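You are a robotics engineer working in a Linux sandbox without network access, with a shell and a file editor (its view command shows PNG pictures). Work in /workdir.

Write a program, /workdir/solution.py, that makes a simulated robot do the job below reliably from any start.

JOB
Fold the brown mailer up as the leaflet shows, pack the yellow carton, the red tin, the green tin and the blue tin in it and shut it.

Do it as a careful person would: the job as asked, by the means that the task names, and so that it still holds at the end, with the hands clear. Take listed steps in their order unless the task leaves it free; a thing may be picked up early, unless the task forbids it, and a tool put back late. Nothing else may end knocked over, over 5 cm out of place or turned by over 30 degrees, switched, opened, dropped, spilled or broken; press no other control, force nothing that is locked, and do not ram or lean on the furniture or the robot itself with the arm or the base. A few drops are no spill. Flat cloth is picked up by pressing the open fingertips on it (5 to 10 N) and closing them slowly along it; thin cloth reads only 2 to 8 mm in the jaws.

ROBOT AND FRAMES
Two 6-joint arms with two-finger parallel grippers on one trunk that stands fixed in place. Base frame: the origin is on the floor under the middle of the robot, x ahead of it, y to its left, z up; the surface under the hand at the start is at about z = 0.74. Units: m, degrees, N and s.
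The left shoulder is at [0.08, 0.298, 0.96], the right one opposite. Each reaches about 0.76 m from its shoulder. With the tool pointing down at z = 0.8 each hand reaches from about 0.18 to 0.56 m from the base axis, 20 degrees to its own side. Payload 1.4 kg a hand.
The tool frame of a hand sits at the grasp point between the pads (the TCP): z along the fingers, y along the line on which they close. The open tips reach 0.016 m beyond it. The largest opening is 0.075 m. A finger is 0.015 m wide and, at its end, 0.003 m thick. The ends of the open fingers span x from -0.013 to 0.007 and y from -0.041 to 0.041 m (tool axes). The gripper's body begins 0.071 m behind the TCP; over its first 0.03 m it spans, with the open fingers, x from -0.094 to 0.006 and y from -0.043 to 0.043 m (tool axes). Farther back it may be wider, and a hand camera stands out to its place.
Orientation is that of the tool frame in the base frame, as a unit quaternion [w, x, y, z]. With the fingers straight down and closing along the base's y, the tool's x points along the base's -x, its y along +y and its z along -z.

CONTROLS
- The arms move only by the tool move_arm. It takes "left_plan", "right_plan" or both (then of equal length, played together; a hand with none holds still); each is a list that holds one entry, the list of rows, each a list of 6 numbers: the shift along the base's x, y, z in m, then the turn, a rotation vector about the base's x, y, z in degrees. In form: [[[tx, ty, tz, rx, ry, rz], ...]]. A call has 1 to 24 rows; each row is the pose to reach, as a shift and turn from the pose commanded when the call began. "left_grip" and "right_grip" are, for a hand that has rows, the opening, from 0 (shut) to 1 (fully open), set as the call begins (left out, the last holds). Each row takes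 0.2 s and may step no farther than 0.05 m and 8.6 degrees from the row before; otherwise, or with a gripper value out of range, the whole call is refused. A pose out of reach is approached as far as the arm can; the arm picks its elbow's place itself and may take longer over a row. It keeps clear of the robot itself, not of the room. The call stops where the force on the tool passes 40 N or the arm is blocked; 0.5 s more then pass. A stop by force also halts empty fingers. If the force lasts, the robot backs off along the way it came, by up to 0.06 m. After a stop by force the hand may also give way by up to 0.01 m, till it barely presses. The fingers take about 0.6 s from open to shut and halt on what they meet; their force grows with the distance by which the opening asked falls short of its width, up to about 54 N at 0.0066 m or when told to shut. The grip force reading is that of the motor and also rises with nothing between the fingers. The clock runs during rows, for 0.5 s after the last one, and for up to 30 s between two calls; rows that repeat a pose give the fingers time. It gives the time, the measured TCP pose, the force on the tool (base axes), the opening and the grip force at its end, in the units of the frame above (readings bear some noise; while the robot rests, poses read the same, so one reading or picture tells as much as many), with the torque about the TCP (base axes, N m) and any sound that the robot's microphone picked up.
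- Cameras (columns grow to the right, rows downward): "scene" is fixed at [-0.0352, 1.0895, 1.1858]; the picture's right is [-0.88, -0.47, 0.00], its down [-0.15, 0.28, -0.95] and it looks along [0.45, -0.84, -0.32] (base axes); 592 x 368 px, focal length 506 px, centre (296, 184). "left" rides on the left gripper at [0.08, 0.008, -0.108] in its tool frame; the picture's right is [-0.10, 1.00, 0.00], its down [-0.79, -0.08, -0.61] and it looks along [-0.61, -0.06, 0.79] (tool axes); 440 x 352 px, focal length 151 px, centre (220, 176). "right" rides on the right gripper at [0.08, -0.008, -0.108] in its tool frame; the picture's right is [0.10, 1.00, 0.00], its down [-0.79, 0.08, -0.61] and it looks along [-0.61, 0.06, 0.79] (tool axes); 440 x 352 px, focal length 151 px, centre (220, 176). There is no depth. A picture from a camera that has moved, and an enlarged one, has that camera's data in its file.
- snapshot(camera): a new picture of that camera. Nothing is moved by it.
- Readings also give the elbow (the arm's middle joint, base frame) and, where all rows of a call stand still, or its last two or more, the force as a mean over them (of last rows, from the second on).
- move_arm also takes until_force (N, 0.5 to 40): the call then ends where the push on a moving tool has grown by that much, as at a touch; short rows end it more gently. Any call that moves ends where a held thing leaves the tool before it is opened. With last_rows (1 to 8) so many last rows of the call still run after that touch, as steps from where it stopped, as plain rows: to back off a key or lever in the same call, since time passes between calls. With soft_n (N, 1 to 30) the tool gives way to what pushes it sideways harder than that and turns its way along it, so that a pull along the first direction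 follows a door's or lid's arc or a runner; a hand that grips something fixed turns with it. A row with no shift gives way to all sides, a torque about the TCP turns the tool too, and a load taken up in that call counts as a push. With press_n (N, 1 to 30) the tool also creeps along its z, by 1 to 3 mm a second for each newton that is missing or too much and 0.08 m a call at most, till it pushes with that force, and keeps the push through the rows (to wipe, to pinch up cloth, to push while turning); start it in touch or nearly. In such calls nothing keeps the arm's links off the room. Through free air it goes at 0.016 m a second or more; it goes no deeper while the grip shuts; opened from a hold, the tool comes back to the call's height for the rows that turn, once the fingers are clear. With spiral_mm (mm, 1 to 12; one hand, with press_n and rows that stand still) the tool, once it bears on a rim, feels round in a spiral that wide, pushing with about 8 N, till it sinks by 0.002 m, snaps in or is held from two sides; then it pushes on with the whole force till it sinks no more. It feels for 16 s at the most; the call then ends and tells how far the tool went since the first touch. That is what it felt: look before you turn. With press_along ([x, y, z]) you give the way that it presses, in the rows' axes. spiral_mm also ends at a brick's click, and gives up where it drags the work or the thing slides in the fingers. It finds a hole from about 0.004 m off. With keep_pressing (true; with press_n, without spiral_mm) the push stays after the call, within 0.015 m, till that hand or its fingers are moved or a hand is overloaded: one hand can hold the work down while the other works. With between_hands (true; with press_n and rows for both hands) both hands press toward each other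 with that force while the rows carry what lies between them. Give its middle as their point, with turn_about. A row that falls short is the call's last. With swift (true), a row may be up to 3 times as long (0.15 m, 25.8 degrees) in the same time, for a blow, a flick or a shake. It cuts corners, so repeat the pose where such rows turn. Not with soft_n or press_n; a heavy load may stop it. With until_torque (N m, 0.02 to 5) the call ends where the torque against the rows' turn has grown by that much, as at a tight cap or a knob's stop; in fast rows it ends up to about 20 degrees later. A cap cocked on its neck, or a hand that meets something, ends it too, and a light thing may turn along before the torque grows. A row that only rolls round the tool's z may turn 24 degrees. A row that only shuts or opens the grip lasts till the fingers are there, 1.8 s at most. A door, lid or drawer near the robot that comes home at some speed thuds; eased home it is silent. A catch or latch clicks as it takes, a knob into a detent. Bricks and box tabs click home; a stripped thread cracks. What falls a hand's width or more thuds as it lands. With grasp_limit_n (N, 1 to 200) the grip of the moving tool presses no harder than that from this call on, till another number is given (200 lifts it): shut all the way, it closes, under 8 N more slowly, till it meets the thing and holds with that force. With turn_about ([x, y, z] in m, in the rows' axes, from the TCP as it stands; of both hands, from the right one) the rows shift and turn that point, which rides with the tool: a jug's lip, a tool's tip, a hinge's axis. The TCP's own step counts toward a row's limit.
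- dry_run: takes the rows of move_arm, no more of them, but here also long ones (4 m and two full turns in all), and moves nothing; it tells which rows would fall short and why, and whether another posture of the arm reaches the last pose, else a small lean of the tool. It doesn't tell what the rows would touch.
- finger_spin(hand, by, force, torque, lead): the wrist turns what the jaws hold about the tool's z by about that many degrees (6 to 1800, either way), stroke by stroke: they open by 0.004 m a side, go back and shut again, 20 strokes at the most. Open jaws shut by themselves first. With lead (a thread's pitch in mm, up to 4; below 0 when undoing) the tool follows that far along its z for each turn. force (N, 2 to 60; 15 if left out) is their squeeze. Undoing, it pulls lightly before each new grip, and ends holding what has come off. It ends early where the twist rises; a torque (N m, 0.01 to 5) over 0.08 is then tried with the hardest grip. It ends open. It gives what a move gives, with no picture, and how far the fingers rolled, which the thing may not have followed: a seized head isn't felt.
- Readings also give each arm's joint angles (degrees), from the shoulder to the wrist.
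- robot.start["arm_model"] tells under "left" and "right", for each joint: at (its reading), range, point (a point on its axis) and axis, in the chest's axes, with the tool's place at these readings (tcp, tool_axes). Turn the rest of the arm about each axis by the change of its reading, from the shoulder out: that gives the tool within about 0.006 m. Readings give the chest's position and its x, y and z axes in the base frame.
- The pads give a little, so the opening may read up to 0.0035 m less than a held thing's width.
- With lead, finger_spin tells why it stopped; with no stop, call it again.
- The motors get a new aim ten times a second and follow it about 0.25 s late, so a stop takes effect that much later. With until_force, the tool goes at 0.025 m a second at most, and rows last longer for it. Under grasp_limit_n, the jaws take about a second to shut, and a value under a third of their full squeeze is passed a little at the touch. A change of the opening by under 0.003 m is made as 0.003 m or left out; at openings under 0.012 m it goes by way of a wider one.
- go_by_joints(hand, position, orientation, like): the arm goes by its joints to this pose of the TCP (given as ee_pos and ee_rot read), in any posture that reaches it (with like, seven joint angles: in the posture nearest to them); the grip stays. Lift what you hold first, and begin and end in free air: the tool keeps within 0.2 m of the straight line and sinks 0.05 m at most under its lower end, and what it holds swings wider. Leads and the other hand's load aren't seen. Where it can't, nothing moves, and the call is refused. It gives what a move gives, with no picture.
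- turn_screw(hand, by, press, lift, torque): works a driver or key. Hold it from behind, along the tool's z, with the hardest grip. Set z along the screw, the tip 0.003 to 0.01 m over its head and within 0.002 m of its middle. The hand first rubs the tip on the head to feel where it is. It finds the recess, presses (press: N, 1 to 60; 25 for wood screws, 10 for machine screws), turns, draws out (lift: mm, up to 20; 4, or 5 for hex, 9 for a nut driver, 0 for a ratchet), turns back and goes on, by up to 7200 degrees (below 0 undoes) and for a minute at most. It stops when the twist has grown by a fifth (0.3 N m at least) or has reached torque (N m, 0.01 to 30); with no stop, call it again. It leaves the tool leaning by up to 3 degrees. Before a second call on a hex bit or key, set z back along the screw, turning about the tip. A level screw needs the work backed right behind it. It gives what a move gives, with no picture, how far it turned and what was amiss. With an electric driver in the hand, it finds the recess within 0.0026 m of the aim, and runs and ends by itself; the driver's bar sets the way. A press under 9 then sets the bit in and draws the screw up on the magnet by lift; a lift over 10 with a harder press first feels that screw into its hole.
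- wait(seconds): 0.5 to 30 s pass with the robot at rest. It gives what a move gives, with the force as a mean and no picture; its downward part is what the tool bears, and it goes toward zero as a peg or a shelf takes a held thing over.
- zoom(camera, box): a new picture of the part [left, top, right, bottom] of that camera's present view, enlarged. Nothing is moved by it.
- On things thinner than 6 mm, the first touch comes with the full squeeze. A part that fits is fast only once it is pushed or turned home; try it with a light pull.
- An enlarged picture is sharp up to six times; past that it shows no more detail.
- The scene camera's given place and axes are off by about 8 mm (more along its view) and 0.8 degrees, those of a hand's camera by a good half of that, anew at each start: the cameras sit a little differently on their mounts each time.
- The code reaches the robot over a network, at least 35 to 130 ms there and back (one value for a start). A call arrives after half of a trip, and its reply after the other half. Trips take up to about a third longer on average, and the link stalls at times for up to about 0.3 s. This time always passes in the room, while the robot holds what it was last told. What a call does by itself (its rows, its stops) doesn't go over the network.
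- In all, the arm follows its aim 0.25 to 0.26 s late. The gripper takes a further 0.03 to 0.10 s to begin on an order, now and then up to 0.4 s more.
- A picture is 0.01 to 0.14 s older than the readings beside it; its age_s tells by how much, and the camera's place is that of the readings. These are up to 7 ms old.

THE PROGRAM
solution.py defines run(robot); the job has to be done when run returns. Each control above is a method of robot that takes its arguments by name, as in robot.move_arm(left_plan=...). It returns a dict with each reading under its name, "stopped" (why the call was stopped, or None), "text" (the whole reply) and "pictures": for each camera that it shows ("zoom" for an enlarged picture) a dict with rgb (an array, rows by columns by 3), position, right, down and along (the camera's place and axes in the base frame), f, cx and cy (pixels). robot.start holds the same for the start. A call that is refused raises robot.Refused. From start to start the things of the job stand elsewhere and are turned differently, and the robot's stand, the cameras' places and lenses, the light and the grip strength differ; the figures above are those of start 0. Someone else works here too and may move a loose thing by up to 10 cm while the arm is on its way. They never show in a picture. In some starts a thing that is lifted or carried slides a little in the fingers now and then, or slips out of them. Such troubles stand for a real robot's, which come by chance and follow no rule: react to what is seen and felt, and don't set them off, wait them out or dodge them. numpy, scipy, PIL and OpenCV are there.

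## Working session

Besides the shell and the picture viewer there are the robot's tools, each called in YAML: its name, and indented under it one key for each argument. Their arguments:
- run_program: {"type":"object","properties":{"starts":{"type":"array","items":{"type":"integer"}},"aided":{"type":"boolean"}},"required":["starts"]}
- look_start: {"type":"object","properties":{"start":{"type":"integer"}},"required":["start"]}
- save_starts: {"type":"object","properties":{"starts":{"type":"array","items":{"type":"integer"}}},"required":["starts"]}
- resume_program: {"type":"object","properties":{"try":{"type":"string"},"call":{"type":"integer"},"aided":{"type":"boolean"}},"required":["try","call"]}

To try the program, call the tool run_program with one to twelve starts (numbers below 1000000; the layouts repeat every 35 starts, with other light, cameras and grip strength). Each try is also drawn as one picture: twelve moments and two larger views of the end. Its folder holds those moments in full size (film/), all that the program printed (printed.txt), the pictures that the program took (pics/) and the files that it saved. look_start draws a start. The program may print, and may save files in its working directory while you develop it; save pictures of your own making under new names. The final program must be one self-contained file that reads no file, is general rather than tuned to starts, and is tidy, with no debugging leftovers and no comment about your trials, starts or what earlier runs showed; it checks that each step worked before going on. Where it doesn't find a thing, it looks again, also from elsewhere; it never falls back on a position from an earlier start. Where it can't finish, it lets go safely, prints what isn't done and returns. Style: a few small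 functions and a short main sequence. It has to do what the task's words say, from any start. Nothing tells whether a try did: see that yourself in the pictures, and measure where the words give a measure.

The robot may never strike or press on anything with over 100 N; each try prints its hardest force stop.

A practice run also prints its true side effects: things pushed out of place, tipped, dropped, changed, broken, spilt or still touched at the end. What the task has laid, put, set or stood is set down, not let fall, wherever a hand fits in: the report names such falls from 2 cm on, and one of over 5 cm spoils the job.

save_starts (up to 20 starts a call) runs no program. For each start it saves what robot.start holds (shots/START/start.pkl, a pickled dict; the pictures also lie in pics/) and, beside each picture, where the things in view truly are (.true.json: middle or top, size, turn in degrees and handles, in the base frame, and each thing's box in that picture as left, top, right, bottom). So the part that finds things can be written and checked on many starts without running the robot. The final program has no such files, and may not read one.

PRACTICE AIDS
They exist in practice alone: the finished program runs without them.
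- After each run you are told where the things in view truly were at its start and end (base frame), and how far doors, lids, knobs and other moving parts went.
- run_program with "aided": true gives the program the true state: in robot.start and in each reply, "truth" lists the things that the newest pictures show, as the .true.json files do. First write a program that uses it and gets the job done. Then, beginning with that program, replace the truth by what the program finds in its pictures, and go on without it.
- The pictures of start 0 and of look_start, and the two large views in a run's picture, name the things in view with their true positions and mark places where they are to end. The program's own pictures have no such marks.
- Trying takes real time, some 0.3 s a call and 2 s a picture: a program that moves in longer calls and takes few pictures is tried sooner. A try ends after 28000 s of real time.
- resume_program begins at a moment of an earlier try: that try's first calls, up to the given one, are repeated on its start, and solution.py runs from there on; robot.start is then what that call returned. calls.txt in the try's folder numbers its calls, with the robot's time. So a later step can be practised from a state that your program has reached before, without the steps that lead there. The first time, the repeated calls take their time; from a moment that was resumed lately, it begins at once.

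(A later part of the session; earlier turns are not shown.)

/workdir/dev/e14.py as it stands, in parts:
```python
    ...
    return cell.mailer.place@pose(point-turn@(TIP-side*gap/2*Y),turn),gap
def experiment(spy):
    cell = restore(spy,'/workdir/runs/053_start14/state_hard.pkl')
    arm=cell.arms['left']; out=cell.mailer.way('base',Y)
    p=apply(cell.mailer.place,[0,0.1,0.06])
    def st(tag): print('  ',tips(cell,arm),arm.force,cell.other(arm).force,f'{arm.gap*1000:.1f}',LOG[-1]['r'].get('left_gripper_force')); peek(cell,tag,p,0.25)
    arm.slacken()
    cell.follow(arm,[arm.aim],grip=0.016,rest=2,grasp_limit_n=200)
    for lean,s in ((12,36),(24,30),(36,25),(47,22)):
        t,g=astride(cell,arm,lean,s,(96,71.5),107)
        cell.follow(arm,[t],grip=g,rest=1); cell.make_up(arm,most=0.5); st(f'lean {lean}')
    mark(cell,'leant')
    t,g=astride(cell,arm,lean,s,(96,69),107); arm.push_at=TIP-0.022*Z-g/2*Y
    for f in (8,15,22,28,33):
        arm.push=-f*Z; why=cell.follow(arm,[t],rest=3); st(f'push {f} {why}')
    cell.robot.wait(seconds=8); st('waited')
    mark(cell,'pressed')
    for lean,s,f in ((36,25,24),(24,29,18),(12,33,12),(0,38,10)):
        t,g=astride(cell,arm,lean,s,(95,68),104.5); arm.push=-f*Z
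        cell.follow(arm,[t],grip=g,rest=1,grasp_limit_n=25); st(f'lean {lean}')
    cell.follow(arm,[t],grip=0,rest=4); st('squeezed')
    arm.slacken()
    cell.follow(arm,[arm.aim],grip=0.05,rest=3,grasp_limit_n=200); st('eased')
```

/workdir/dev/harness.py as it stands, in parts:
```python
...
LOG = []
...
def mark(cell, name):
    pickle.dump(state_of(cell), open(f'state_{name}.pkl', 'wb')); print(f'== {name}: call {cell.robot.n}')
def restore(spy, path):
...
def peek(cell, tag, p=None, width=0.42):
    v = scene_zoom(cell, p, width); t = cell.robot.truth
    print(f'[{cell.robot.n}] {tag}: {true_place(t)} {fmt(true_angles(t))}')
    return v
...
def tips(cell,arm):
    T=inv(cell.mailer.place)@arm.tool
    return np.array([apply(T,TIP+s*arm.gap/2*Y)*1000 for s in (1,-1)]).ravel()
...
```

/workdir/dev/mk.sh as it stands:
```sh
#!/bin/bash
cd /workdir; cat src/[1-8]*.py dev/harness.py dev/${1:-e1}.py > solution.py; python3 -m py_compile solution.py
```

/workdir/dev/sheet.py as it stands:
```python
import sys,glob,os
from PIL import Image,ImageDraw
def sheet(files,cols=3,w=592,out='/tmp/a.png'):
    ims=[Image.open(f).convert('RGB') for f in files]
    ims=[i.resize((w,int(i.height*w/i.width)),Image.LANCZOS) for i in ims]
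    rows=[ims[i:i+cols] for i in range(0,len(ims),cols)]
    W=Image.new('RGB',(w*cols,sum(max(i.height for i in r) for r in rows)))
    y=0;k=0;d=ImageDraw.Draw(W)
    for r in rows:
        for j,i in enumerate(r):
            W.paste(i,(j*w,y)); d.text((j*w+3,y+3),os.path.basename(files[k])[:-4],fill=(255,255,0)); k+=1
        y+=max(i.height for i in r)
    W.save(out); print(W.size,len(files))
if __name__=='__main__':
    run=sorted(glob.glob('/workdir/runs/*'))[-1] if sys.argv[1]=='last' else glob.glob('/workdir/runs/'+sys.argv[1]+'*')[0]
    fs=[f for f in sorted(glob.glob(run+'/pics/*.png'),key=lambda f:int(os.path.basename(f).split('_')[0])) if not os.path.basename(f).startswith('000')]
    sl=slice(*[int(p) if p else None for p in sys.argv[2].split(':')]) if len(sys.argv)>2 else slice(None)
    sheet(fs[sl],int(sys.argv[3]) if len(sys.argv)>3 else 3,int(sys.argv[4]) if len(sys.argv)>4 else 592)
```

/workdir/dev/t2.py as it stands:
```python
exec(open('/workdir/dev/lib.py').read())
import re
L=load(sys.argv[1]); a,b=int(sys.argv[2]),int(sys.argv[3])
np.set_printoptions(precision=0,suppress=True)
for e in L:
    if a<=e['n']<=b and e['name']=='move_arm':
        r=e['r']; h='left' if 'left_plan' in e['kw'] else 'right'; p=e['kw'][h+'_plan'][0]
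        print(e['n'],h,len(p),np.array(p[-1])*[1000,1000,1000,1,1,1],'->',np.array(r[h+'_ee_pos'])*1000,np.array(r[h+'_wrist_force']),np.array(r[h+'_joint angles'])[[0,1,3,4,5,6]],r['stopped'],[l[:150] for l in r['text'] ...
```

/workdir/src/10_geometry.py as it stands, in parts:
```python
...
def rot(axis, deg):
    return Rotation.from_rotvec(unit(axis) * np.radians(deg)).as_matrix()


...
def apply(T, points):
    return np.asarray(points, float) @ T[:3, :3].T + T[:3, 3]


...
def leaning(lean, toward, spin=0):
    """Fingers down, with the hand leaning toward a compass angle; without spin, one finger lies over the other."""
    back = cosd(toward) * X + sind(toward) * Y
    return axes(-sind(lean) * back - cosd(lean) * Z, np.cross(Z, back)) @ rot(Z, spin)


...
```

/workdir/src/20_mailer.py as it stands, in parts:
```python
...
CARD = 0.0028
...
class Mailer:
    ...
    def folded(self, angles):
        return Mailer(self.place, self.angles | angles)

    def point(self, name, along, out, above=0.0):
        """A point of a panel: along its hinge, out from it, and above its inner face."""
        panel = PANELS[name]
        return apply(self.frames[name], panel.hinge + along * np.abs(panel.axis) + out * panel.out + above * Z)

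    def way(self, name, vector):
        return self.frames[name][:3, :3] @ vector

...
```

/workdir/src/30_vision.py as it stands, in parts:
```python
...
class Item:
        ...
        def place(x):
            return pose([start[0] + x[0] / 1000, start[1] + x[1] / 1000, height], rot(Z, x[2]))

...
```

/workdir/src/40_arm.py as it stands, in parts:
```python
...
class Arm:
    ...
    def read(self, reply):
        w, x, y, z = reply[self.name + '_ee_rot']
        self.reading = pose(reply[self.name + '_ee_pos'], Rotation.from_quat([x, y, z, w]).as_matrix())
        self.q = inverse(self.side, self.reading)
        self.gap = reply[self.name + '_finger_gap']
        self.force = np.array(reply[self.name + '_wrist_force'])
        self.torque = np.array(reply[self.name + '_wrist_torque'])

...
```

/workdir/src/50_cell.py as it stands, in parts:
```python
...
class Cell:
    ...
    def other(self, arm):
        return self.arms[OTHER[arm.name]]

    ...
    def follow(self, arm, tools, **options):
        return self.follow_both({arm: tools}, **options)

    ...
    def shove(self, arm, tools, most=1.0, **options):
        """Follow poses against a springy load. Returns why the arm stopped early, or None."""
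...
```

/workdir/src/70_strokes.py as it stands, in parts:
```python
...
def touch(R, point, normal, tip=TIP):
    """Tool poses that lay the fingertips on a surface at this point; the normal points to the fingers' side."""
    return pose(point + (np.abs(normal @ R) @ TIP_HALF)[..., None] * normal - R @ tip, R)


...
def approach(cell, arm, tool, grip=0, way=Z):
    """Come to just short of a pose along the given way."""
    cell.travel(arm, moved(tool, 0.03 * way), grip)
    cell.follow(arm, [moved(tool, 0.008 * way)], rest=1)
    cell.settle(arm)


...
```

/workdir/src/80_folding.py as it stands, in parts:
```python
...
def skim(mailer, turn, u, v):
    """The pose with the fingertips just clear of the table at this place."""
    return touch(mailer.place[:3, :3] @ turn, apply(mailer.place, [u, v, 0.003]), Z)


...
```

resume_program:
  try: "053_start14"
  call: 610
  aided: true

```text
start 14: the program ran to its end; ended at 1028 s after 33 calls; force stops 0; side effects: mailer left inner is still touched; picture: runs/058_start14/film.png
truly, at the start (base frame, m): brown mailer middle [0.372, 0.043, 0.741], turned -92.0 degrees; yellow carton middle [0.529, -0.175, 0.751], turned -54.0 degrees; brown mailer inside top [0.376, 0.043, 0.743], turned -92.0 degrees; red tin middle [0.313, 0.359, 0.75], turned 120.0 degrees; green tin middle [0.526, 0.245, 0.75], turned -123.0 degrees; blue tin middle [0.27, -0.25, 0.75], turned -76.0 degrees; brown mailer right front ear middle [0.272, -0.082, 0.741], turned to -0.0 degrees (shut 90.0, open 0.0); brown mailer right outer wall middle [0.367, -0.093, 0.741], turned to 0.0 degrees (shut 90.0, open 0.0); brown mailer front wall middle [0.276, 0.047, 0.741], turned to 0.0 degrees (shut 90.0, open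 0.0); brown mailer right wall top middle [0.365, -0.129, 0.741], turned to 0.0 degrees (shut 90.0, open 0.0); brown mailer right inner wall middle [0.364, -0.164, 0.741], turned to 0.0 degrees (shut 90.0, open 0.0); brown mailer left front ear middle [0.282, 0.175, 0.741], turned to -0.0 degrees (shut 90.0, open 0.0); brown mailer left outer wall middle [0.378, 0.179, 0.741], turned to 0.0 degrees (shut 90.0, open 0.0); brown mailer left wall top middle [0.379, 0.215, 0.741], turned to 0.0 degrees (shut 90.0, open 0.0); brown mailer right back ear middle [0.462, -0.089, 0.741], turned to 0.0 degrees (shut 90.0, open 0.0); brown mailer left inner wall middle [0.381, 0.25, 0.741], turned to 0.0 degrees (shut 90.0, open 0.0)
truly, at the end (base frame, m): brown mailer middle [0.399, -0.048, 0.741], turned -94.0 degrees; yellow carton middle [0.427, -0.598, 0.751], turned 0.0 degrees; red tin middle [0.313, 0.359, 0.75], turned 120.0 degrees; green tin middle [0.422, 0.448, 0.75], turned 90.0 degrees; blue tin middle [0.305, -0.603, 0.75], turned 32.0 degrees; brown mailer left front ear middle [0.367, 0.055, 0.775], turned to 89.2 degrees (shut 90.0, open 0.0); brown mailer left inner wall middle [0.404, 0.035, 0.786], turned to 105.2 degrees (shut 90.0, open 0.0); brown mailer left outer wall middle [0.406, 0.057, 0.774], turned to 87.5 degrees (shut 90.0, open 0.0); brown mailer left wall top middle [0.406, 0.056, 0.809], turned to 41.0 degrees (shut 90.0, open 0.0); brown mailer right front ear middle [0.353, -0.148, 0.775], turned to 83.3 degrees (shut 90.0, open 0.0); brown mailer right back ear middle [0.43, -0.152, 0.775], turned to 85.8 degrees (shut 90.0, open 0.0); brown mailer front wall middle [0.332, -0.043, 0.774], turned to 84.5 degrees (shut 90.0, open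 0.0); brown mailer back wall middle [0.465, -0.052, 0.774], turned to 85.0 degrees (shut 90.0, open 0.0); brown mailer right outer wall middle [0.389, -0.183, 0.742], turned to 0.1 degrees (shut 90.0, open 0.0); brown mailer left lid wing middle [0.482, 0.063, 0.87], turned to 0.0 degrees (shut 90.0, open 0.0); brown mailer lid middle [0.474, -0.053, 0.868], turned to -0.2 degrees (shut 90.0, open 0.0)
truly, parts that move: brown mailer right front ear turns from 90 (shut) to 0 (open) degrees: -0 at the start, -0 to 83.4 on the way, 83.3 at the end; brown mailer right outer wall turns from 90 (shut) to 0 (open) degrees: 0 at the start, 0 to 0.3 on the way, 0.1 at the end; brown mailer front wall turns from 90 (shut) to 0 (open) degrees: 0 at the start, 0 to 84.5 on the way, 84.5 at the end; brown mailer right wall top turns from 90 (shut) to 0 (open) degrees: 0 at the start, 0 to 0 on the way, 0 at the end; brown mailer right inner wall turns from 90 (shut) to 0 (open) degrees: 0 at the start, 0 to 0 on the way, 0 at the end; brown mailer left front ear turns from 90 (shut) to 0 (open) degrees: -0 at the start, -0 to 90 on the way, 89.2 at the end; brown mailer left outer wall turns from 90 (shut) to 0 (open) degrees: 0 at the start, 0 to 90.4 on the way, 87.5 at the end; brown mailer left wall top turns from 90 (shut) to 0 (open) degrees: 0 at the start, 0 to 58.5 on the way, 41 at the end
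ne: [399. -54.  -2. 741.   0.] LFE=89 LO=86 LT=34 LI=102 RFE=83 front=84 RBE=86 back=85
   [-28.8 109.   17.8 -29.4  81.2  46.5] [ 1.6 -1.   4.7] [-1.5 -2.1 22.5] 40.0 2.2
[623] push 15 None: [399. -54.  -2. 741.   0.] LFE=89 LO=86 LI=105 LT=35 RFE=83 front=84 RBE=86 back=85
   [-29.1 110.   15.9 -29.6  81.9  44.5] [ 0.6 -1.7  8.9] [-2.2 -1.5 23.2] 40.1 3.1
[625] push 22 None: [399. -54.  -2. 741.   0.] LFE=89 LO=87 LI=105 LT=36 RFE=83 front=84 RBE=86 back=85
   [-29.6 111.1  14.1 -29.9  82.5  43. ] [ 2.7 -3.7 11.3] [-2.3 -1.1 22.2] 40.7 6.6
[627] push 28 None: [399. -54.  -2. 741.   0.] LFE=89 LO=87 LI=103 LT=38 RFE=83 front=84 RBE=86 back=85
   [-30.2 111.5  12.8 -30.5  82.6  41.7] [ 3.  -2.5 14. ] [-1.7 -1.7 22.9] 40.9 8.0
[629] push 33 None: [399. -54.  -2. 741.   0.] LFE=89 LO=87 LI=101 LT=41 RFE=83 front=84 RBE=86 back=85
   [-30.2 111.5  12.8 -30.5  82.6  41.7] [ 3.  -2.5 14. ] [-1.7 -1.7 22.9] 40.9 8.2
[631] waited: [399. -54.  -2. 741.   0.] LFE=89 LO=87 LI=99 LT=43 RFE=83 front=84 RBE=86 back=85
== pressed: call 631
   [-29.  109.9  18.6 -29.7  83.8  36.2] [ 6.6 -5.5  6.2] [-1.4 -2.3 23.3] 31.5 16.2
[633] lean 36: [399. -54.  -2. 741.   0.] LFE=89 LO=88 LI=109 LT=43 RFE=83 front=84 RBE=86 back=85
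stopped: stopped in row 3 (left hand): the held thing left the tool; the commanded pose is now the measured one
   [-27.9 106.9  24.  -28.8  85.7  33. ] [-0.2  0.3  0.7] [-0.9 -0.8  3.3] 23.0 4.5
[635] lean 24: [399. -54.  -2. 742.   0.] LFE=90 LO=90 LI=119 LT=43 LBE=90 front=84 RFE=83 RBE=86 back=85
stopped: stopped in row 4 (left hand): the held thing left the tool; the commanded pose is now the measured one
   [-27.  107.3  26.7 -27.7  91.4  29.8] [0.6 0.5 0.3] [-1.5  0.1  0.2] 16.2 2.2
[637] lean 12: [398. -54.  -2. 741.   0.] LFE=90 LI=124 LO=90 LT=45 LBE=90 RFE=83 front=84 RBE=86 back=85
stopped: stopped in row 3 (left hand): the held thing left the tool; the commanded pose is now the measured one
   [-26.5 107.   27.  -26.6  98.7  26.9] [-1.6  1.1  1.5] [ 0.3 -0.3  0.3] 8.3 46.9
[639] lean 0: [398. -53.  -3. 741.   0.] LFE=90 LI=122 LO=90 LT=57 LBE=90 RFE=83 front=84 RBE=86 back=85
   [-24.9 107.3  28.6 -25.   98.8  28.5] [-0.4  0.4 -3.1] [ 0.3 -1.1  0.7] 8.5 23.8
[641] squeezed: [399. -54.  -3. 742.   0.] LFE=90 LI=121 LO=90 LT=58 LBE=90 RFE=83 front=84 RBE=86 back=85
   [-24.  126.7  28.7 -24.2  76.7  28.4] [ 0.3 -0.9 -0.2] [-0.3 -0.4  0.6] 50.0 0.3
[643] eased: [399. -48.  -4. 741.   0.] LFE=89 LI=105 LO=88 LT=41 RFE=83 RBE=86 front=84 back=85
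```

```bash
cd /workdir && head -14 runs/058*/printed.txt | cut -c1-220; python3 dev/sheet.py last 0:12 4 440; python3 dev/t2.py last 611 640
```

```text
   [-25.6 107.1  31.5 -26.1  90.2  35. ] [ 3.6 -3.3 -3.3] [-3.3 -2.5 21.7] 17.3 0.6
[613] lean 12: [399. -54.  -2. 741.   0.] LFE=90 LI=122 LO=90 LT=44 RFE=83 LBE=90 front=84 RBE=86 back=85
   [-23.9 107.9  34.6 -25.2  84.7  44.8] [ 4.3 -2.2 -2.1] [-3.  -3.  23.2] 25.4 1.0
[615] lean 24: [399. -54.  -2. 741.   0.] LFE=89 LT=39 LI=112 LO=88 RFE=83 front=84 RBE=86 back=85
   [-25.  108.   34.2 -26.7  82.3  52.7] [3.5 0.1 0.6] [-2.8 -2.2 23.3] 31.7 0.8
[617] lean 36: [399. -54.  -2. 741.   0.] LFE=89 LT=36 LO=86 LI=102 RFE=83 front=84 RBE=86 back=85
   [-26.2 108.5  26.8 -27.4  81.1  55.6] [0.4 1.7 2.9] [-2.8 -2.  23.1] 39.8 1.6
[619] lean 47: [399. -54.  -2. 741.   0.] LFE=89 LT=32 LO=84 LI=97 RFE=83 front=84 RBE=86 back=85
== leant: call 619
   [-28.1 108.1  21.4 -29.2  80.7  50.2] [2.  0.1 4.5] [-2.6 -2.7 22.1] 39.8 0.4
[621] push 8 None: [399. -54.  -2. 741.   0.] LFE=89 LO=86 LT=34 LI=102 RFE=83 front=84 RBE=86 back=85
   [-28.8 109.   17.8 -29.4  81.2  46.5] [ 1.6 -1.   4.7] [-1.5 -2.1 22.5] 40.0 2.2
[623] push 15 None: [399. -54.  -2. 741.   0.] LFE=89 LO=86 LI=105 LT=35 RFE=83 front=84 RBE=86 back=85
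   [-29.1 110.   15.9 -29.6  81.9  44.5] [ 0.6 -1.7  8.9] [-2.2 -1.5 23.2] 40.1 3.1
(1760, 819) 12
611 left 3 [ 5. -0.  5.  0. -1.  0.] -> [367.  41. 783.] [ 1. -0. -3.] [ 40.  37. 101.  30.  99.  40.] None 
612 left 4 [  7.   1.   9. -13.   4.  -3.] -> [370.  44. 790.] [ 4. -3. -3.] [ 34.  34. 106.  25.  85.  34.] None 
614 left 3 [  1.   0.   6. -12.   3.  -2.] -> [372.  45. 796.] [ 4. -2. -2.] [ 29.  33. 110.  19.  72.  31.] None 
616 left 3 [ -2.   1.   1. -12.   3.  -2.] -> [372.  47. 799.] [4. 0. 1.] [ 24.  35. 112.  13.  59.  28.] None 
618 left 3 [ -3.   1.  -3. -11.   4.  -1.] -> [371.  49. 795.] [0. 2. 3.] [ 20.  38. 114.   7.  47.  28.] None 
620 left 4 [ -3.   5. -12.   3.   1.   0.] -> [370.  49. 790.] [2. 0. 4.] [ 20.  39. 115.   5.  47.  28.] None 
622 left 4 [-1.  6. -9.  3. -0.  0.] -> [369.  49. 786.] [ 2. -1.  5.] [ 20.  39. 115.   5.  48.  29.] None 
624 left 4 [-2.  6. -9.  3. -0.  0.] -> [369.  50. 784.] [ 1. -2.  9.] [ 20.  39. 115.   5.  48.  29.] None 
626 left 4 [-1.  6. -7.  2. -0.  0.] -> [368.  51. 783.] [ 3. -4. 11.] [ 20.  40. 115.   5.  48.  29.] None 
628 left 4 [-1.  5. -6.  2. -0.  0.] -> [368.  51. 782.] [ 3. -2. 14.] [ 20.  40. 115.   5.  48.  29.] None 
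632 left 3 [ -1. -10.  16.   7.  -2.  -1.] -> [368.  48. 783.] [ 7. -6.  6.] [ 25.  36. 114.  11.  61.  30.] None 
634 left 3 [ 1. -8.  8.  9. -3.  0.] -> [368.  45. 785.] [-0.  0.  1.] [ 29.  34. 110.  17.  73.  32.] stopped in row 3 (left hand): the held thing left the tool; the commanded pose is now the measured one 
636 left 4 [-3.  6. -2. 13. -2.  1.] -> [368.  45. 785.] [1. 0. 0.] [ 34.  35. 106.  24.  86.  34.] stopped in row 4 (left hand): the held thing left the tool; the commanded pose is now the measured one 
638 left 3 [-0.  2. -3. 12. -3.  2.] -> [368.  45. 783.] [-2.  1.  2.] [ 39.  38. 100.  32.  98.  39.] stopped in row 3 (left hand): the held thing left the tool; the commanded pose is now the measured one 
640 left 5 [ 5. -3.  4. -1. -1.  0.] -> [370.  45. 785.] [-0.  0. -3.] [ 39.  38. 100.  32.  98.  38.] None 
```

View /tmp/a.png

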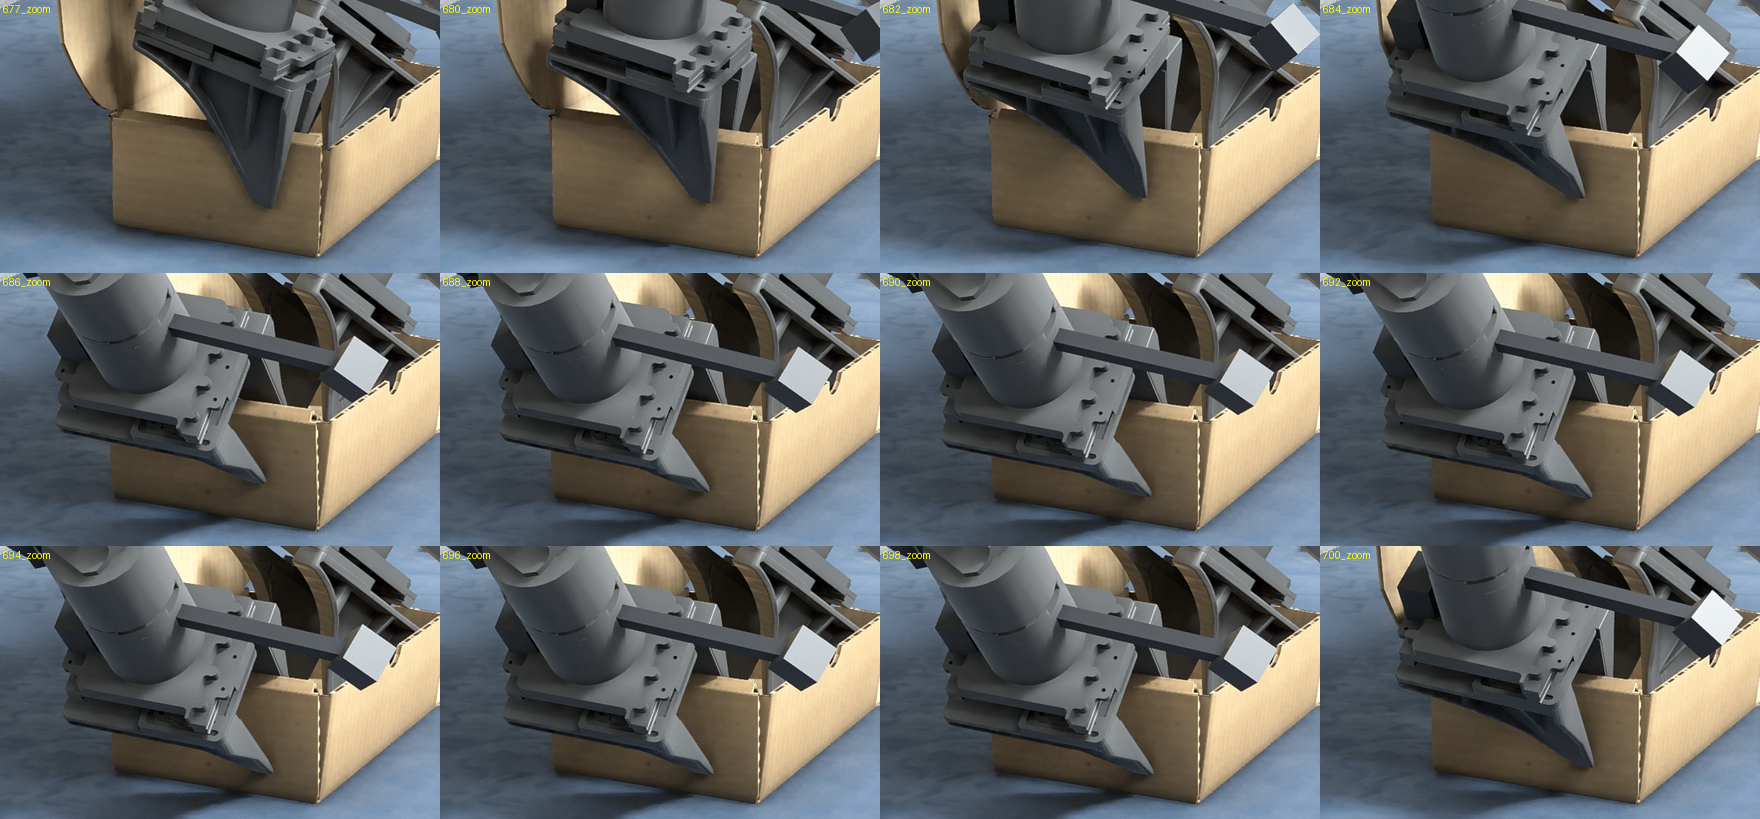

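```bash
cd /workdir && python3 - <<'EOF'
s=open('dev/e14.py').read()
a=s.index("def experiment")
s=s[:a]+'''def experiment(spy):
    cell = restore(spy,'/workdir/runs/058_start14/state_pressed.pkl')
    arm=cell.arms['left']; out=cell.mailer.way('base',Y)
    p=apply(cell.mailer.place,[0,0.1,0.06])
    def st(tag): print('  ',tips(cell,arm),arm.force,cell.other(arm).force,f'{arm.gap*1000:.1f}',LOG[-1]['r'].get('left_gripper_force')); peek(cell,tag,p,0.25)
    for f in (30,33,36,38,40,40):
        arm.goal=arm.q; arm.lead=np.zeros(6)
        arm.push=-f*Z; why=cell.follow(arm,[arm.aim],rest=3); st(f'push {f} {why}')
        if arm.force[2]>30: break
    cell.robot.wait(seconds=8); st('waited')
    mark(cell,'pressed')
'''
open('dev/e14.py','w').write(s)
EOF
dev/mk.sh e14
```

```text
(no output)
```

resume_program:
  try: "058_start14"
  call: 631
  aided: true

```text
start 14: the program ran to its end; ended at 1032 s after 10 calls; force stops 0; side effects: mailer is still touched; mailer left side is still touched; mailer left inner is still touched; mailer front is still touched; picture: runs/059_start14/film.png
truly, at the start (base frame, m): brown mailer middle [0.372, 0.043, 0.741], turned -92.0 degrees; yellow carton middle [0.529, -0.175, 0.751], turned -54.0 degrees; brown mailer inside top [0.376, 0.043, 0.743], turned -92.0 degrees; red tin middle [0.313, 0.359, 0.75], turned 120.0 degrees; green tin middle [0.526, 0.245, 0.75], turned -123.0 degrees; blue tin middle [0.27, -0.25, 0.75], turned -76.0 degrees; brown mailer right front ear middle [0.272, -0.082, 0.741], turned to -0.0 degrees (shut 90.0, open 0.0); brown mailer right outer wall middle [0.367, -0.093, 0.741], turned to 0.0 degrees (shut 90.0, open 0.0); brown mailer front wall middle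 [0.276, 0.047, 0.741], turned to 0.0 degrees (shut 90.0, open 0.0); brown mailer right wall top middle [0.365, -0.129, 0.741], turned to 0.0 degrees (shut 90.0, open 0.0); brown mailer right inner wall middle [0.364, -0.164, 0.741], turned to 0.0 degrees (shut 90.0, open 0.0); brown mailer left front ear middle [0.282, 0.175, 0.741], turned to -0.0 degrees (shut 90.0, open 0.0); brown mailer left outer wall middle [0.378, 0.179, 0.741], turned to 0.0 degrees (shut 90.0, open 0.0); brown mailer left wall top middle [0.379, 0.215, 0.741], turned to 0.0 degrees (shut 90.0, open 0.0); brown mailer right back ear middle [0.462, -0.089, 0.741], turned to 0.0 degrees (shut 90.0, open 0.0); brown mailer left inner wall middle [0.381, 0.25, 0.741], turned to 0.0 degrees (shut 90.0, open 0.0)
truly, at the end (base frame, m): brown mailer middle [0.399, -0.054, 0.741], turned -92.0 degrees; yellow carton middle [0.427, -0.598, 0.751], turned 0.0 degrees; red tin middle [0.313, 0.359, 0.75], turned 120.0 degrees; green tin middle [0.422, 0.448, 0.75], turned 90.0 degrees; brown mailer left front ear middle [0.363, 0.048, 0.775], turned to 88.9 degrees (shut 90.0, open 0.0); brown mailer left outer wall middle [0.402, 0.052, 0.774], turned to 86.4 degrees (shut 90.0, open 0.0); brown mailer left inner wall middle [0.401, 0.028, 0.788], turned to 95.6 degrees (shut 90.0, open 0.0); brown mailer left wall top middle [0.402, 0.051, 0.809], turned to 46.1 degrees (shut 90.0, open 0.0); brown mailer right front ear middle [0.357, -0.156, 0.775], turned to 83.4 degrees (shut 90.0, open 0.0); brown mailer front wall middle [0.332, -0.052, 0.774], turned to 84.5 degrees (shut 90.0, open 0.0); brown mailer right back ear middle [0.434, -0.157, 0.775], turned to 85.9 degrees (shut 90.0, open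 0.0); brown mailer back wall middle [0.465, -0.056, 0.774], turned to 85.2 degrees (shut 90.0, open 0.0); brown mailer right outer wall middle [0.395, -0.19, 0.742], turned to 0.1 degrees (shut 90.0, open 0.0); brown mailer left lid wing middle [0.477, 0.06, 0.87], turned to 0.0 degrees (shut 90.0, open 0.0); brown mailer lid middle [0.474, -0.056, 0.868], turned to -0.2 degrees (shut 90.0, open 0.0); brown mailer right lid wing middle [0.471, -0.172, 0.87], turned to -2.0 degrees (shut 90.0, open 0.0)
truly, parts that move: brown mailer right front ear turns from 90 (shut) to 0 (open) degrees: -0 at the start, -0 to 83.4 on the way, 83.4 at the end; brown mailer right outer wall turns from 90 (shut) to 0 (open) degrees: 0 at the start, 0 to 0.1 on the way, 0.1 at the end; brown mailer front wall turns from 90 (shut) to 0 (open) degrees: 0 at the start, 0 to 84.5 on the way, 84.5 at the end; brown mailer right wall top turns from 90 (shut) to 0 (open) degrees: 0 at the start, 0 to 0 on the way, 0 at the end; brown mailer right inner wall turns from 90 (shut) to 0 (open) degrees: 0 at the start, 0 to 0 on the way, 0 at the end; brown mailer left front ear turns from 90 (shut) to 0 (open) degrees: -0 at the start, -0 to 90 on the way, 88.9 at the end; brown mailer left outer wall turns from 90 (shut) to 0 (open) degrees: 0 at the start, 0 to 90.4 on the way, 86.4 at the end; brown mailer left wall top turns from 90 (shut) to 0 (open) degrees: 0 at the start, 0 to 57.8 on the way, 46.1 at the end
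   [-32.3 112.1   9.6 -31.9  82.7  38.8] [ 0.6 -1.1 21.5] [-2.3 -1.7 21.9] 41.4 16.0
[633] push 30 None: [399. -54.  -2. 741.   0.] LFE=89 LO=87 LI=97 LT=45 RFE=83 front=84 RBE=86 back=85
   [-33.6 112.6   8.7 -32.9  83.1  38.2] [ 3.  -1.5 26.1] [-0.1 -2.3 20.8] 41.8 16.5
[635] push 33 None: [399. -54.  -2. 741.   0.] LFE=89 LO=86 LI=96 LT=46 RFE=83 front=84 RBE=86 back=85
   [-34.9 114.    5.2 -33.7  84.3  34.7] [ 1.6 -4.  26.9] [-0.6 -1.4 21.3] 41.9 19.2
[637] push 36 None: [399. -54.  -2. 741.   0.] LFE=89 LO=86 LI=96 LT=46 RFE=83 front=84 RBE=86 back=85
   [-35.7 113.9   3.7 -34.3  84.2  33.4] [ 3.  -3.  33.1] [-1.5 -0.6 20.1] 42.1 23.1
[639] push 38 None: [399. -54.  -2. 741.   0.] LFE=89 LO=86 LI=96 LT=46 RFE=83 front=84 RBE=86 back=85
   [-35.7 113.9   3.7 -34.3  84.2  33.4] [ 3.  -3.  33.1] [-1.5 -0.6 20.1] 42.1 23.5
[641] waited: [399. -54.  -2. 741.   0.] LFE=89 LO=86 LI=96 LT=46 RFE=83 front=84 RBE=86 back=85
== pressed: call 641
```

```bash
cd /workdir && grep -E "[LR]T=(1[5-9]|[2-9][0-9])" runs/0[0-4]*/printed.txt | cut -c1-200 | head -20; ls runs | tr '\n' ' '; grep -h -A8 "^pry .* inner" runs/03*/printed.txt runs/04*/printed.txt | cut -c1-160 | head -70
```

```text
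runs/042_start14/printed.txt:[567] wrap: [388. -82.   6. 741.   0.] LT=18 LO=124 LI=93 LFE=145 LBE=145 front=37 RFE=81 back=35 RBE=80
runs/042_start14/printed.txt:[569] wrap: [388. -82.   6. 741.   0.] LT=17 LO=125 LI=95 LFE=147 LBE=147 front=36 RFE=81 back=35 RBE=80
runs/042_start14/printed.txt:[571] squeezed: [388. -82.   6. 741.   0.] LT=17 LO=125 LI=95 LFE=147 LBE=147 front=36 RFE=81 back=35 RBE=80
runs/042_start14/printed.txt:[573] down: [387. -82.   6. 741.   0.] LT=17 LO=125 LI=95 LFE=147 LBE=147 front=36 RFE=81 back=35 RBE=80
002_start3 003_start3 004_start3 005_start5 006_start3 006_start5 007_start4 008_start14 009_start14 010_start14 011_start14 012_start14 013_start14 014_start14 015_start14 016_start14 017_start14 018_start14 019_start14 020_start14 021_start14 022_start14 023_start14 024_start14 025_start14 026_start14 027_start14 028_start14 029_start14 030_start14 031_start14 032_start14 033_start14 034_start14 035_start14 036_start14 037_start17 037_start2 037_start7 037_start8 038_start14 039_start14 040_start14 041_start14 042_start14 043_start14 044_start14 045_start14 046_start14 047_start14 048_start14 049_start14 050_start14 051_start14 052_start14 053_start14 054_start14 055_start14 056_start14 057_start14 058_start14 059_start14 pry left inner right 8.649486848529428 51.5 [ 0. -0. -1.]
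[ 2.5  3.2 22.2] 0.0747 [-40.  240.5  -2.7 -39.5 165.8  -0.2]
[ 0.7  2.3 22.5] 0.0738 [-39.8 240.1  -2.9 -39.3 166.4  -0.2]
[ 1.5  2.3 22.2] 0.0734 [-40.7 238.2  13.7 -40.3 166.1   0.2] 7.1
[ 1.5  2.2 17.8] 0.0682 [-40.7 231.9  29.5 -40.6 169.7   1.5] 16.0
[ 2.8  1.8 12.3] 0.0668 [-41.1 223.7  42.4 -41.  170.3   2.4] 32.9
[-1.4  1.  11.1] 0.0608 [-40.4 210.8  50.8 -40.6 171.4   4.4] 47.1
[367] look: seen [383.7 -82.4   6. ] front=75 back=66 lid=4 LI=13 RW=21 agree 504 | true [389. -85.   6. 742.   0.] LI=16 front=72 back=68
pry right inner right 8.6478387942959 51.49999999999999 [-0.  0. -1.]
[-0.7  3.9 21.8] 0.0743 [ -40.  -170.1    2.5  -40.3 -244.4    1.9]
[ 2.6 -0.2 19.7] 0.0515 [ -40.6 -184.4    2.   -40.8 -235.9    2.4]
[ 0.1 -0.4 21.5] 0.05 [ -40.5 -183.2    2.2  -40.5 -232.    13.2] 0.8
[-1.8  0.5 17.6] 0.0499 [ -40.5 -183.9    2.9  -40.2 -228.9   24.6] 0.8
[-0.5  1.  15.4] 0.0497 [ -40.1 -183.7    3.7  -39.7 -222.6   34.6] 0.8
[ 1.3  3.1 14.5] 0.0497 [ -40.8 -184.4    4.3  -39.9 -215.2   43.3] 0.8
[391] look: seen [383.5 -83.4   5.9] front=74 back=66 lid=4 LI=13 RW=21 RT=-3 RI=3 agree 514 | true [388. -84.   6. 742.   0.] RW=25 front=72 back=68
== pried: call 391
--
pry right inner right 6.839109810173367 51.49999999999999 [ 0.1  0.  -1. ]
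[ 3.6  1.8 27.6] 0.0749 [ -16.9 -169.6    0.7  -17.1 -244.5   -1.1]
[ 0.4  0.3 26.4] 0.0718 [ -16.9 -171.2    0.7  -17.  -243.    -1. ]
[ 1.1 -0.7 24.1] 0.0709 [ -15.9 -169.9    1.8  -15.5 -239.6   15.2] 8.0
[ 4.1  2.5 18. ] 0.0652 [ -14.4 -175.6    2.9  -14.  -234.7   30.6] 21.5
[-1.  -1.6 12. ] 0.0585 [ -14.5 -178.4    5.6  -13.9 -224.5   41.7] 36.7
[ 0.7 -2.8 10.5] 0.0585 [ -14.5 -176.6    6.2  -14.  -214.    51.3] 48.9
[416] look: seen [384.1 -82.3   5.9] front=71 back=68 LI=13 RW=23 RI=14 agree 482 | true [388. -83.   6. 742.   0.] RI=16 RW=25 front=72 back=68
      all true: RI=16 RW=25 front=72 back=68
--
pry left inner right 8.910856998242146 51.500000000000014 [ 0.1 -0.  -1. ]
[ 4.3  6.6 -0.6] 0.0745 [-29.5 213.8  75.8 -30.6 139.8  84.1]
[4.8 6.8 0.4] 0.0511 [-29.7 202.1  76.5 -30.5 151.3  82.2]
[ 5.8  8.4 -1.2] 0.0511 [-37.  192.3  67.3 -38.2 141.3  64.7] -0.2
[ 6.3  6.2 -1.9] 0.0511 [-40.3 182.3  77.2 -41.8 132.7  65.1] -0.2
[ 4.7  3.7 -2. ] 0.0511 [-40.7 177.4  85.9 -43.1 131.5  63.4] -0.2
[ 4.6  4.2 -1.7] 0.0511 [-40.  170.6  89.2 -43.  130.5  57.6] -0.2
[410] look: seen [384.8 -78.9   5.5] front=78 back=53 lid=-12 LFE=-16 RFE=-14 RW=26 agree 631 | true [389. -80.   6. 742.   0.] LFE=-13 front=76 back=52 lid=-12
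      all true: LFE=-13 front=76 back=52 lid=-12 RFE=-12
pry right inner right 9.054959436648499 51.5 [ 0.1  0.  -1. ]
[ 2.3 -2.2 24.7] 0.0749 [  -6.  -168.3    0.7   -5.9 -243.2   -0.8]
[ 1.9 -2.2 24.5] 0.0709 [  -6.  -169.8    0.6   -6.  -240.7   -0.9]
[ 3.   0.1 28.3] 0.0704 [  -6.2 -170.5    0.6   -6.1 -239.4   15.3] 8.3
[ 0.9  0.5 20.5] 0.0652 [  -3.8 -175.     2.8   -3.8 -233.8   31.1] 20.2
[-0.1  0.1 16.1] 0.0637 [  -3.4 -175.1    3.8   -3.5 -224.6   43.9] 37.2
[ 3.5  1.5 12.9] 0.0576 [  -4.1 -176.8    6.5   -4.  -212.2   51.9] 51.9
[435] look: seen [384.5 -80.7   5. ] front=74 back=52 lid=-11 LFE=-14 RFE=-12 RW=25 RI=15 agree 553 | true [388. -80.   5. 742.   0.] RI=18 RFE=-12 RW=24 front=
      all true: RI=18 RFE=-12 RW=24 front=76 back=52 lid=-12
```

```bash
cd /workdir && cat > dev/e14.py <<'EOF'
def sshape(m,side,o,t,i):
    ears = {f'{side} {end} ear': max(m.angles[f'{side} {end} ear'], min(o, 90)) for end in ('front', 'back')}
    return m.folded({side+' outer':o,side+' top':t,side+' inner':i}|ears)
def experiment(spy):
    cell = restore(spy,'/workdir/runs/053_start14/state_upright.pkl')
    arm=cell.arms['left']; side=1; m=cell.mailer; name='left inner'; along=-0.025
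    p=apply(cell.mailer.place,[0,0.13,0.05])
    def st(tag): print('  ',tips(cell,arm)[:3],arm.force,cell.other(arm).force); peek(cell,tag,p,0.25)
    def turn(lean): return rot(Y,-14*(1-lean/54))@leaning(lean,side*90,90-90*side)
    entry=[skim(m,turn(54),along,side*v) for v in (0.245,0.215,0.186)]
    approach(cell,arm,entry[0])
    for t in entry[1:]: cell.shove(arm,[t],0.5,pace=0.006); st('under')
    mark(cell,'under')
    for o,t,i,lean,f in ((15,4,40,54,0),(35,5,35,50,0),(60,5,33,42,0),(80,5,33,35,0),(90,8,36,30,4),(90,25,38,26,10),(90,50,40,20,14),(90,75,42,14,14),(90,90,45,10,14)):
        sh=sshape(m,'left',o,t,i); n=-sh.way(name,Z)
        tool=touch(m.place[:3,:3]@turn(lean),sh.point(name,along,0.009,-CARD/2),n)
        arm.push=-f*n; cell.shove(arm,[tool],0.6,rest=1); st(f'{o} {t} {i}')
        if o==80: mark(cell,'raised')
    cell.robot.wait(seconds=5); st('waited')
    mark(cell,'broken')
EOF
dev/mk.sh e14
```

```text
(no output)
```

resume_program:
  try: "053_start14"
  call: 577
  aided: true

```text
start 14: the program ran to its end; ended at 995 s after 29 calls; force stops 0; side effects: mailer is still touched; mailer left inner is still touched; mailer front is still touched; picture: runs/060_start14/film.png
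truly, at the start (base frame, m): brown mailer middle [0.372, 0.043, 0.741], turned -92.0 degrees; yellow carton middle [0.529, -0.175, 0.751], turned -54.0 degrees; brown mailer inside top [0.376, 0.043, 0.743], turned -92.0 degrees; red tin middle [0.313, 0.359, 0.75], turned 120.0 degrees; green tin middle [0.526, 0.245, 0.75], turned -123.0 degrees; blue tin middle [0.27, -0.25, 0.75], turned -76.0 degrees; brown mailer right front ear middle [0.272, -0.082, 0.741], turned to -0.0 degrees (shut 90.0, open 0.0); brown mailer right outer wall middle [0.367, -0.093, 0.741], turned to 0.0 degrees (shut 90.0, open 0.0); brown mailer front wall middle [0.276, 0.047, 0.741], turned to 0.0 degrees (shut 90.0, open 0.0); brown mailer right wall top middle [0.365, -0.129, 0.741], turned to 0.0 degrees (shut 90.0, open 0.0); brown mailer right inner wall middle [0.364, -0.164, 0.741], turned to 0.0 degrees (shut 90.0, open 0.0); brown mailer left front ear middle [0.282, 0.175, 0.741], turned to -0.0 degrees (shut 90.0, open 0.0); brown mailer left outer wall middle [0.378, 0.179, 0.741], turned to 0.0 degrees (shut 90.0, open 0.0); brown mailer left wall top middle [0.379, 0.215, 0.741], turned to 0.0 degrees (shut 90.0, open 0.0); brown mailer right back ear middle [0.462, -0.089, 0.741], turned to 0.0 degrees (shut 90.0, open 0.0); brown mailer left inner wall middle [0.381, 0.25, 0.741], turned to 0.0 degrees (shut 90.0, open 0.0)
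truly, at the end (base frame, m): brown mailer middle [0.399, -0.054, 0.741], turned -92.0 degrees; yellow carton middle [0.427, -0.598, 0.751], turned 0.0 degrees; red tin middle [0.313, 0.359, 0.75], turned 120.0 degrees; green tin middle [0.422, 0.448, 0.75], turned 90.0 degrees; blue tin middle [0.305, -0.603, 0.75], turned 32.0 degrees; brown mailer left wall top middle [0.402, 0.048, 0.807], turned to 88.8 degrees (shut 90.0, open 0.0); brown mailer left front ear middle [0.363, 0.047, 0.775], turned to 89.2 degrees (shut 90.0, open 0.0); brown mailer left outer wall middle [0.402, 0.05, 0.774], turned to 87.9 degrees (shut 90.0, open 0.0); brown mailer right front ear middle [0.357, -0.156, 0.775], turned to 83.4 degrees (shut 90.0, open 0.0); brown mailer front wall middle [0.331, -0.052, 0.774], turned to 84.2 degrees (shut 90.0, open 0.0); brown mailer right back ear middle [0.434, -0.157, 0.775], turned to 85.9 degrees (shut 90.0, open 0.0); brown mailer left back ear middle [0.44, 0.045, 0.775], turned to 89.3 degrees (shut 90.0, open 0.0); brown mailer back wall middle [0.466, -0.056, 0.774], turned to 84.8 degrees (shut 90.0, open 0.0); brown mailer right outer wall middle [0.395, -0.19, 0.742], turned to 0.1 degrees (shut 90.0, open 0.0); brown mailer left lid wing middle [0.478, 0.06, 0.869], turned to 0.0 degrees (shut 90.0, open 0.0); brown mailer lid middle [0.474, -0.057, 0.868], turned to -0.2 degrees (shut 90.0, open 0.0)
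truly, parts that move: brown mailer right front ear turns from 90 (shut) to 0 (open) degrees: -0 at the start, -0 to 83.5 on the way, 83.4 at the end; brown mailer right outer wall turns from 90 (shut) to 0 (open) degrees: 0 at the start, 0 to 0.1 on the way, 0.1 at the end; brown mailer front wall turns from 90 (shut) to 0 (open) degrees: 0 at the start, 0 to 84.2 on the way, 84.2 at the end; brown mailer right wall top turns from 90 (shut) to 0 (open) degrees: 0 at the start, -1.2 to 0 on the way, -1.1 at the end; brown mailer right inner wall turns from 90 (shut) to 0 (open) degrees: 0 at the start, 0 to 15.8 on the way, 15.8 at the end; brown mailer left front ear turns from 90 (shut) to 0 (open) degrees: -0 at the start, -0 to 93 on the way, 89.2 at the end; brown mailer left outer wall turns from 90 (shut) to 0 (open) degrees: 0 at the start, 0 to 90.6 on the way, 87.9 at the end; brown mailer left wall top turns from 90 (shut) to 0 (open) degrees: 0 at the start, 0 to 88.8 on the way, 88.8 at the end
   [-23.3 215.8   4. ] [ 2.9  2.6 -1. ] [-2.5 -1.4 22.7]
[584] under: [399. -54.  -2. 741.   0.] LI=23 LT=2 RFE=84 front=84 RBE=86 back=90 LFE=83
   [-25.8 187.3   5. ] [0.1 2.7 0.5] [-2.6 -2.5 24.1]
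[586] under: [399. -54.  -2. 741.   0.] LI=37 LT=7 LO=4 RFE=84 front=84 RBE=86 back=90 LFE=83 LBE=82
== under: call 586
   [-25.2 181.1  24.2] [ 4.   1.6 -3.5] [-3.6 -2.7 23.9]
[588] 15 4 40: [399. -54.  -2. 741.   0.] LI=32 LT=6 LO=15 RFE=84 front=84 RBE=86 back=90 LFE=83 LBE=82
   [-24.2 169.4  49.1] [ 5.   1.3 -4.5] [-2.9 -2.7 23.4]
[590] 35 5 35: [399. -54.  -2. 741.   0.] LI=28 LT=4 LO=35 RFE=83 front=84 RBE=86 LFE=83 back=88 LBE=82
   [-26.9 138.9  76. ] [ 0.5  1.5 -3.4] [-3.4 -1.7 23.4]
[592] 60 5 33: [399. -54.  -2. 741.   0.] LI=27 LT=4 LFE=85 LO=62 RFE=83 front=84 RBE=86 back=85 LBE=85
   [-26.6 113.4  81.3] [5.2 0.2 0. ] [-2.6 -2.6 22.6]
[594] 80 5 33: [399. -54.  -2. 741.   0.] LI=27 LT=4 LFE=88 LO=81 RFE=83 front=84 RBE=86 back=85 LBE=88
== raised: call 594
   [-26.3  98.9  81.1] [-4.8  5.3  0.1] [-2.6 -2.  23.1]
[596] 90 8 36: [399. -54.  -2. 741.   0.] LI=28 LT=6 LFE=90 LO=90 RFE=83 front=84 RBE=86 back=85 LBE=90
   [-26.8  95.2  78.9] [-4.1  5.2  6.3] [-2.2 -1.3 22.7]
[598] 90 25 38: [399. -54.  -2. 741.   0.] LT=13 LI=40 LFE=92 LO=91 RFE=83 front=84 RBE=86 back=85 LBE=92
   [-26.6  90.9  72.3] [-3.7  4.4  8.8] [-2.6 -2.5 22.8]
[600] 90 50 40: [399. -54.  -2. 741.   0.] LT=42 LI=44 LFE=93 LO=91 RFE=83 front=84 RBE=86 back=85 LBE=94
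   [-26.   94.2  64.6] [-1.2  1.3  7. ] [-2.  -1.8 22.7]
[602] 90 75 42: [399. -54.  -2. 741.   0.] LT=84 LFE=89 LI=40 LO=87 RFE=83 front=84 RBE=86 LBE=89 back=85
   [-26.7  94.2  62.8] [-2.8  0.6  7.9] [-3.  -2.8 22.3]
[604] 90 90 45: [399. -54.  -2. 741.   0.] LT=88 LFE=89 LI=40 LO=88 RFE=83 front=84 RBE=86 LBE=89 back=85
   [-26.7  94.2  62.8] [-2.8  0.6  7.9] [-3.  -2.8 22.3]
[606] waited: [399. -54.  -2. 741.   0.] LT=89 LFE=89 LI=40 LO=88 RFE=83 front=84 RBE=86 LBE=89 back=85
== broken: call 606
```

```bash
cd /workdir && cat runs/060*/printed.txt | cut -c1-220; python3 dev/sheet.py last 0:12 4 440
```

```text
   [-23.3 215.8   4. ] [ 2.9  2.6 -1. ] [-2.5 -1.4 22.7]
[584] under: [399. -54.  -2. 741.   0.] LI=23 LT=2 RFE=84 front=84 RBE=86 back=90 LFE=83
   [-25.8 187.3   5. ] [0.1 2.7 0.5] [-2.6 -2.5 24.1]
[586] under: [399. -54.  -2. 741.   0.] LI=37 LT=7 LO=4 RFE=84 front=84 RBE=86 back=90 LFE=83 LBE=82
== under: call 586
   [-25.2 181.1  24.2] [ 4.   1.6 -3.5] [-3.6 -2.7 23.9]
[588] 15 4 40: [399. -54.  -2. 741.   0.] LI=32 LT=6 LO=15 RFE=84 front=84 RBE=86 back=90 LFE=83 LBE=82
   [-24.2 169.4  49.1] [ 5.   1.3 -4.5] [-2.9 -2.7 23.4]
[590] 35 5 35: [399. -54.  -2. 741.   0.] LI=28 LT=4 LO=35 RFE=83 front=84 RBE=86 LFE=83 back=88 LBE=82
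   [-26.9 138.9  76. ] [ 0.5  1.5 -3.4] [-3.4 -1.7 23.4]
[592] 60 5 33: [399. -54.  -2. 741.   0.] LI=27 LT=4 LFE=85 LO=62 RFE=83 front=84 RBE=86 back=85 LBE=85
   [-26.6 113.4  81.3] [5.2 0.2 0. ] [-2.6 -2.6 22.6]
[594] 80 5 33: [399. -54.  -2. 741.   0.] LI=27 LT=4 LFE=88 LO=81 RFE=83 front=84 RBE=86 back=85 LBE=88
== raised: call 594
   [-26.3  98.9  81.1] [-4.8  5.3  0.1] [-2.6 -2.  23.1]
[596] 90 8 36: [399. -54.  -2. 741.   0.] LI=28 LT=6 LFE=90 LO=90 RFE=83 front=84 RBE=86 back=85 LBE=90
   [-26.8  95.2  78.9] [-4.1  5.2  6.3] [-2.2 -1.3 22.7]
[598] 90 25 38: [399. -54.  -2. 741.   0.] LT=13 LI=40 LFE=92 LO=91 RFE=83 front=84 RBE=86 back=85 LBE=92
   [-26.6  90.9  72.3] [-3.7  4.4  8.8] [-2.6 -2.5 22.8]
[600] 90 50 40: [399. -54.  -2. 741.   0.] LT=42 LI=44 LFE=93 LO=91 RFE=83 front=84 RBE=86 back=85 LBE=94
   [-26.   94.2  64.6] [-1.2  1.3  7. ] [-2.  -1.8 22.7]
[602] 90 75 42: [399. -54.  -2. 741.   0.] LT=84 LFE=89 LI=40 LO=87 RFE=83 front=84 RBE=86 LBE=89 back=85
   [-26.7  94.2  62.8] [-2.8  0.6  7.9] [-3.  -2.8 22.3]
[604] 90 90 45: [399. -54.  -2. 741.   0.] LT=88 LFE=89 LI=40 LO=88 RFE=83 front=84 RBE=86 LBE=89 back=85
   [-26.7  94.2  62.8] [-2.8  0.6  7.9] [-3.  -2.8 22.3]
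[606] waited: [399. -54.  -2. 741.   0.] LT=89 LFE=89 LI=40 LO=88 RFE=83 front=84 RBE=86 LBE=89 back=85
== broken: call 606
(1760, 819) 12
```

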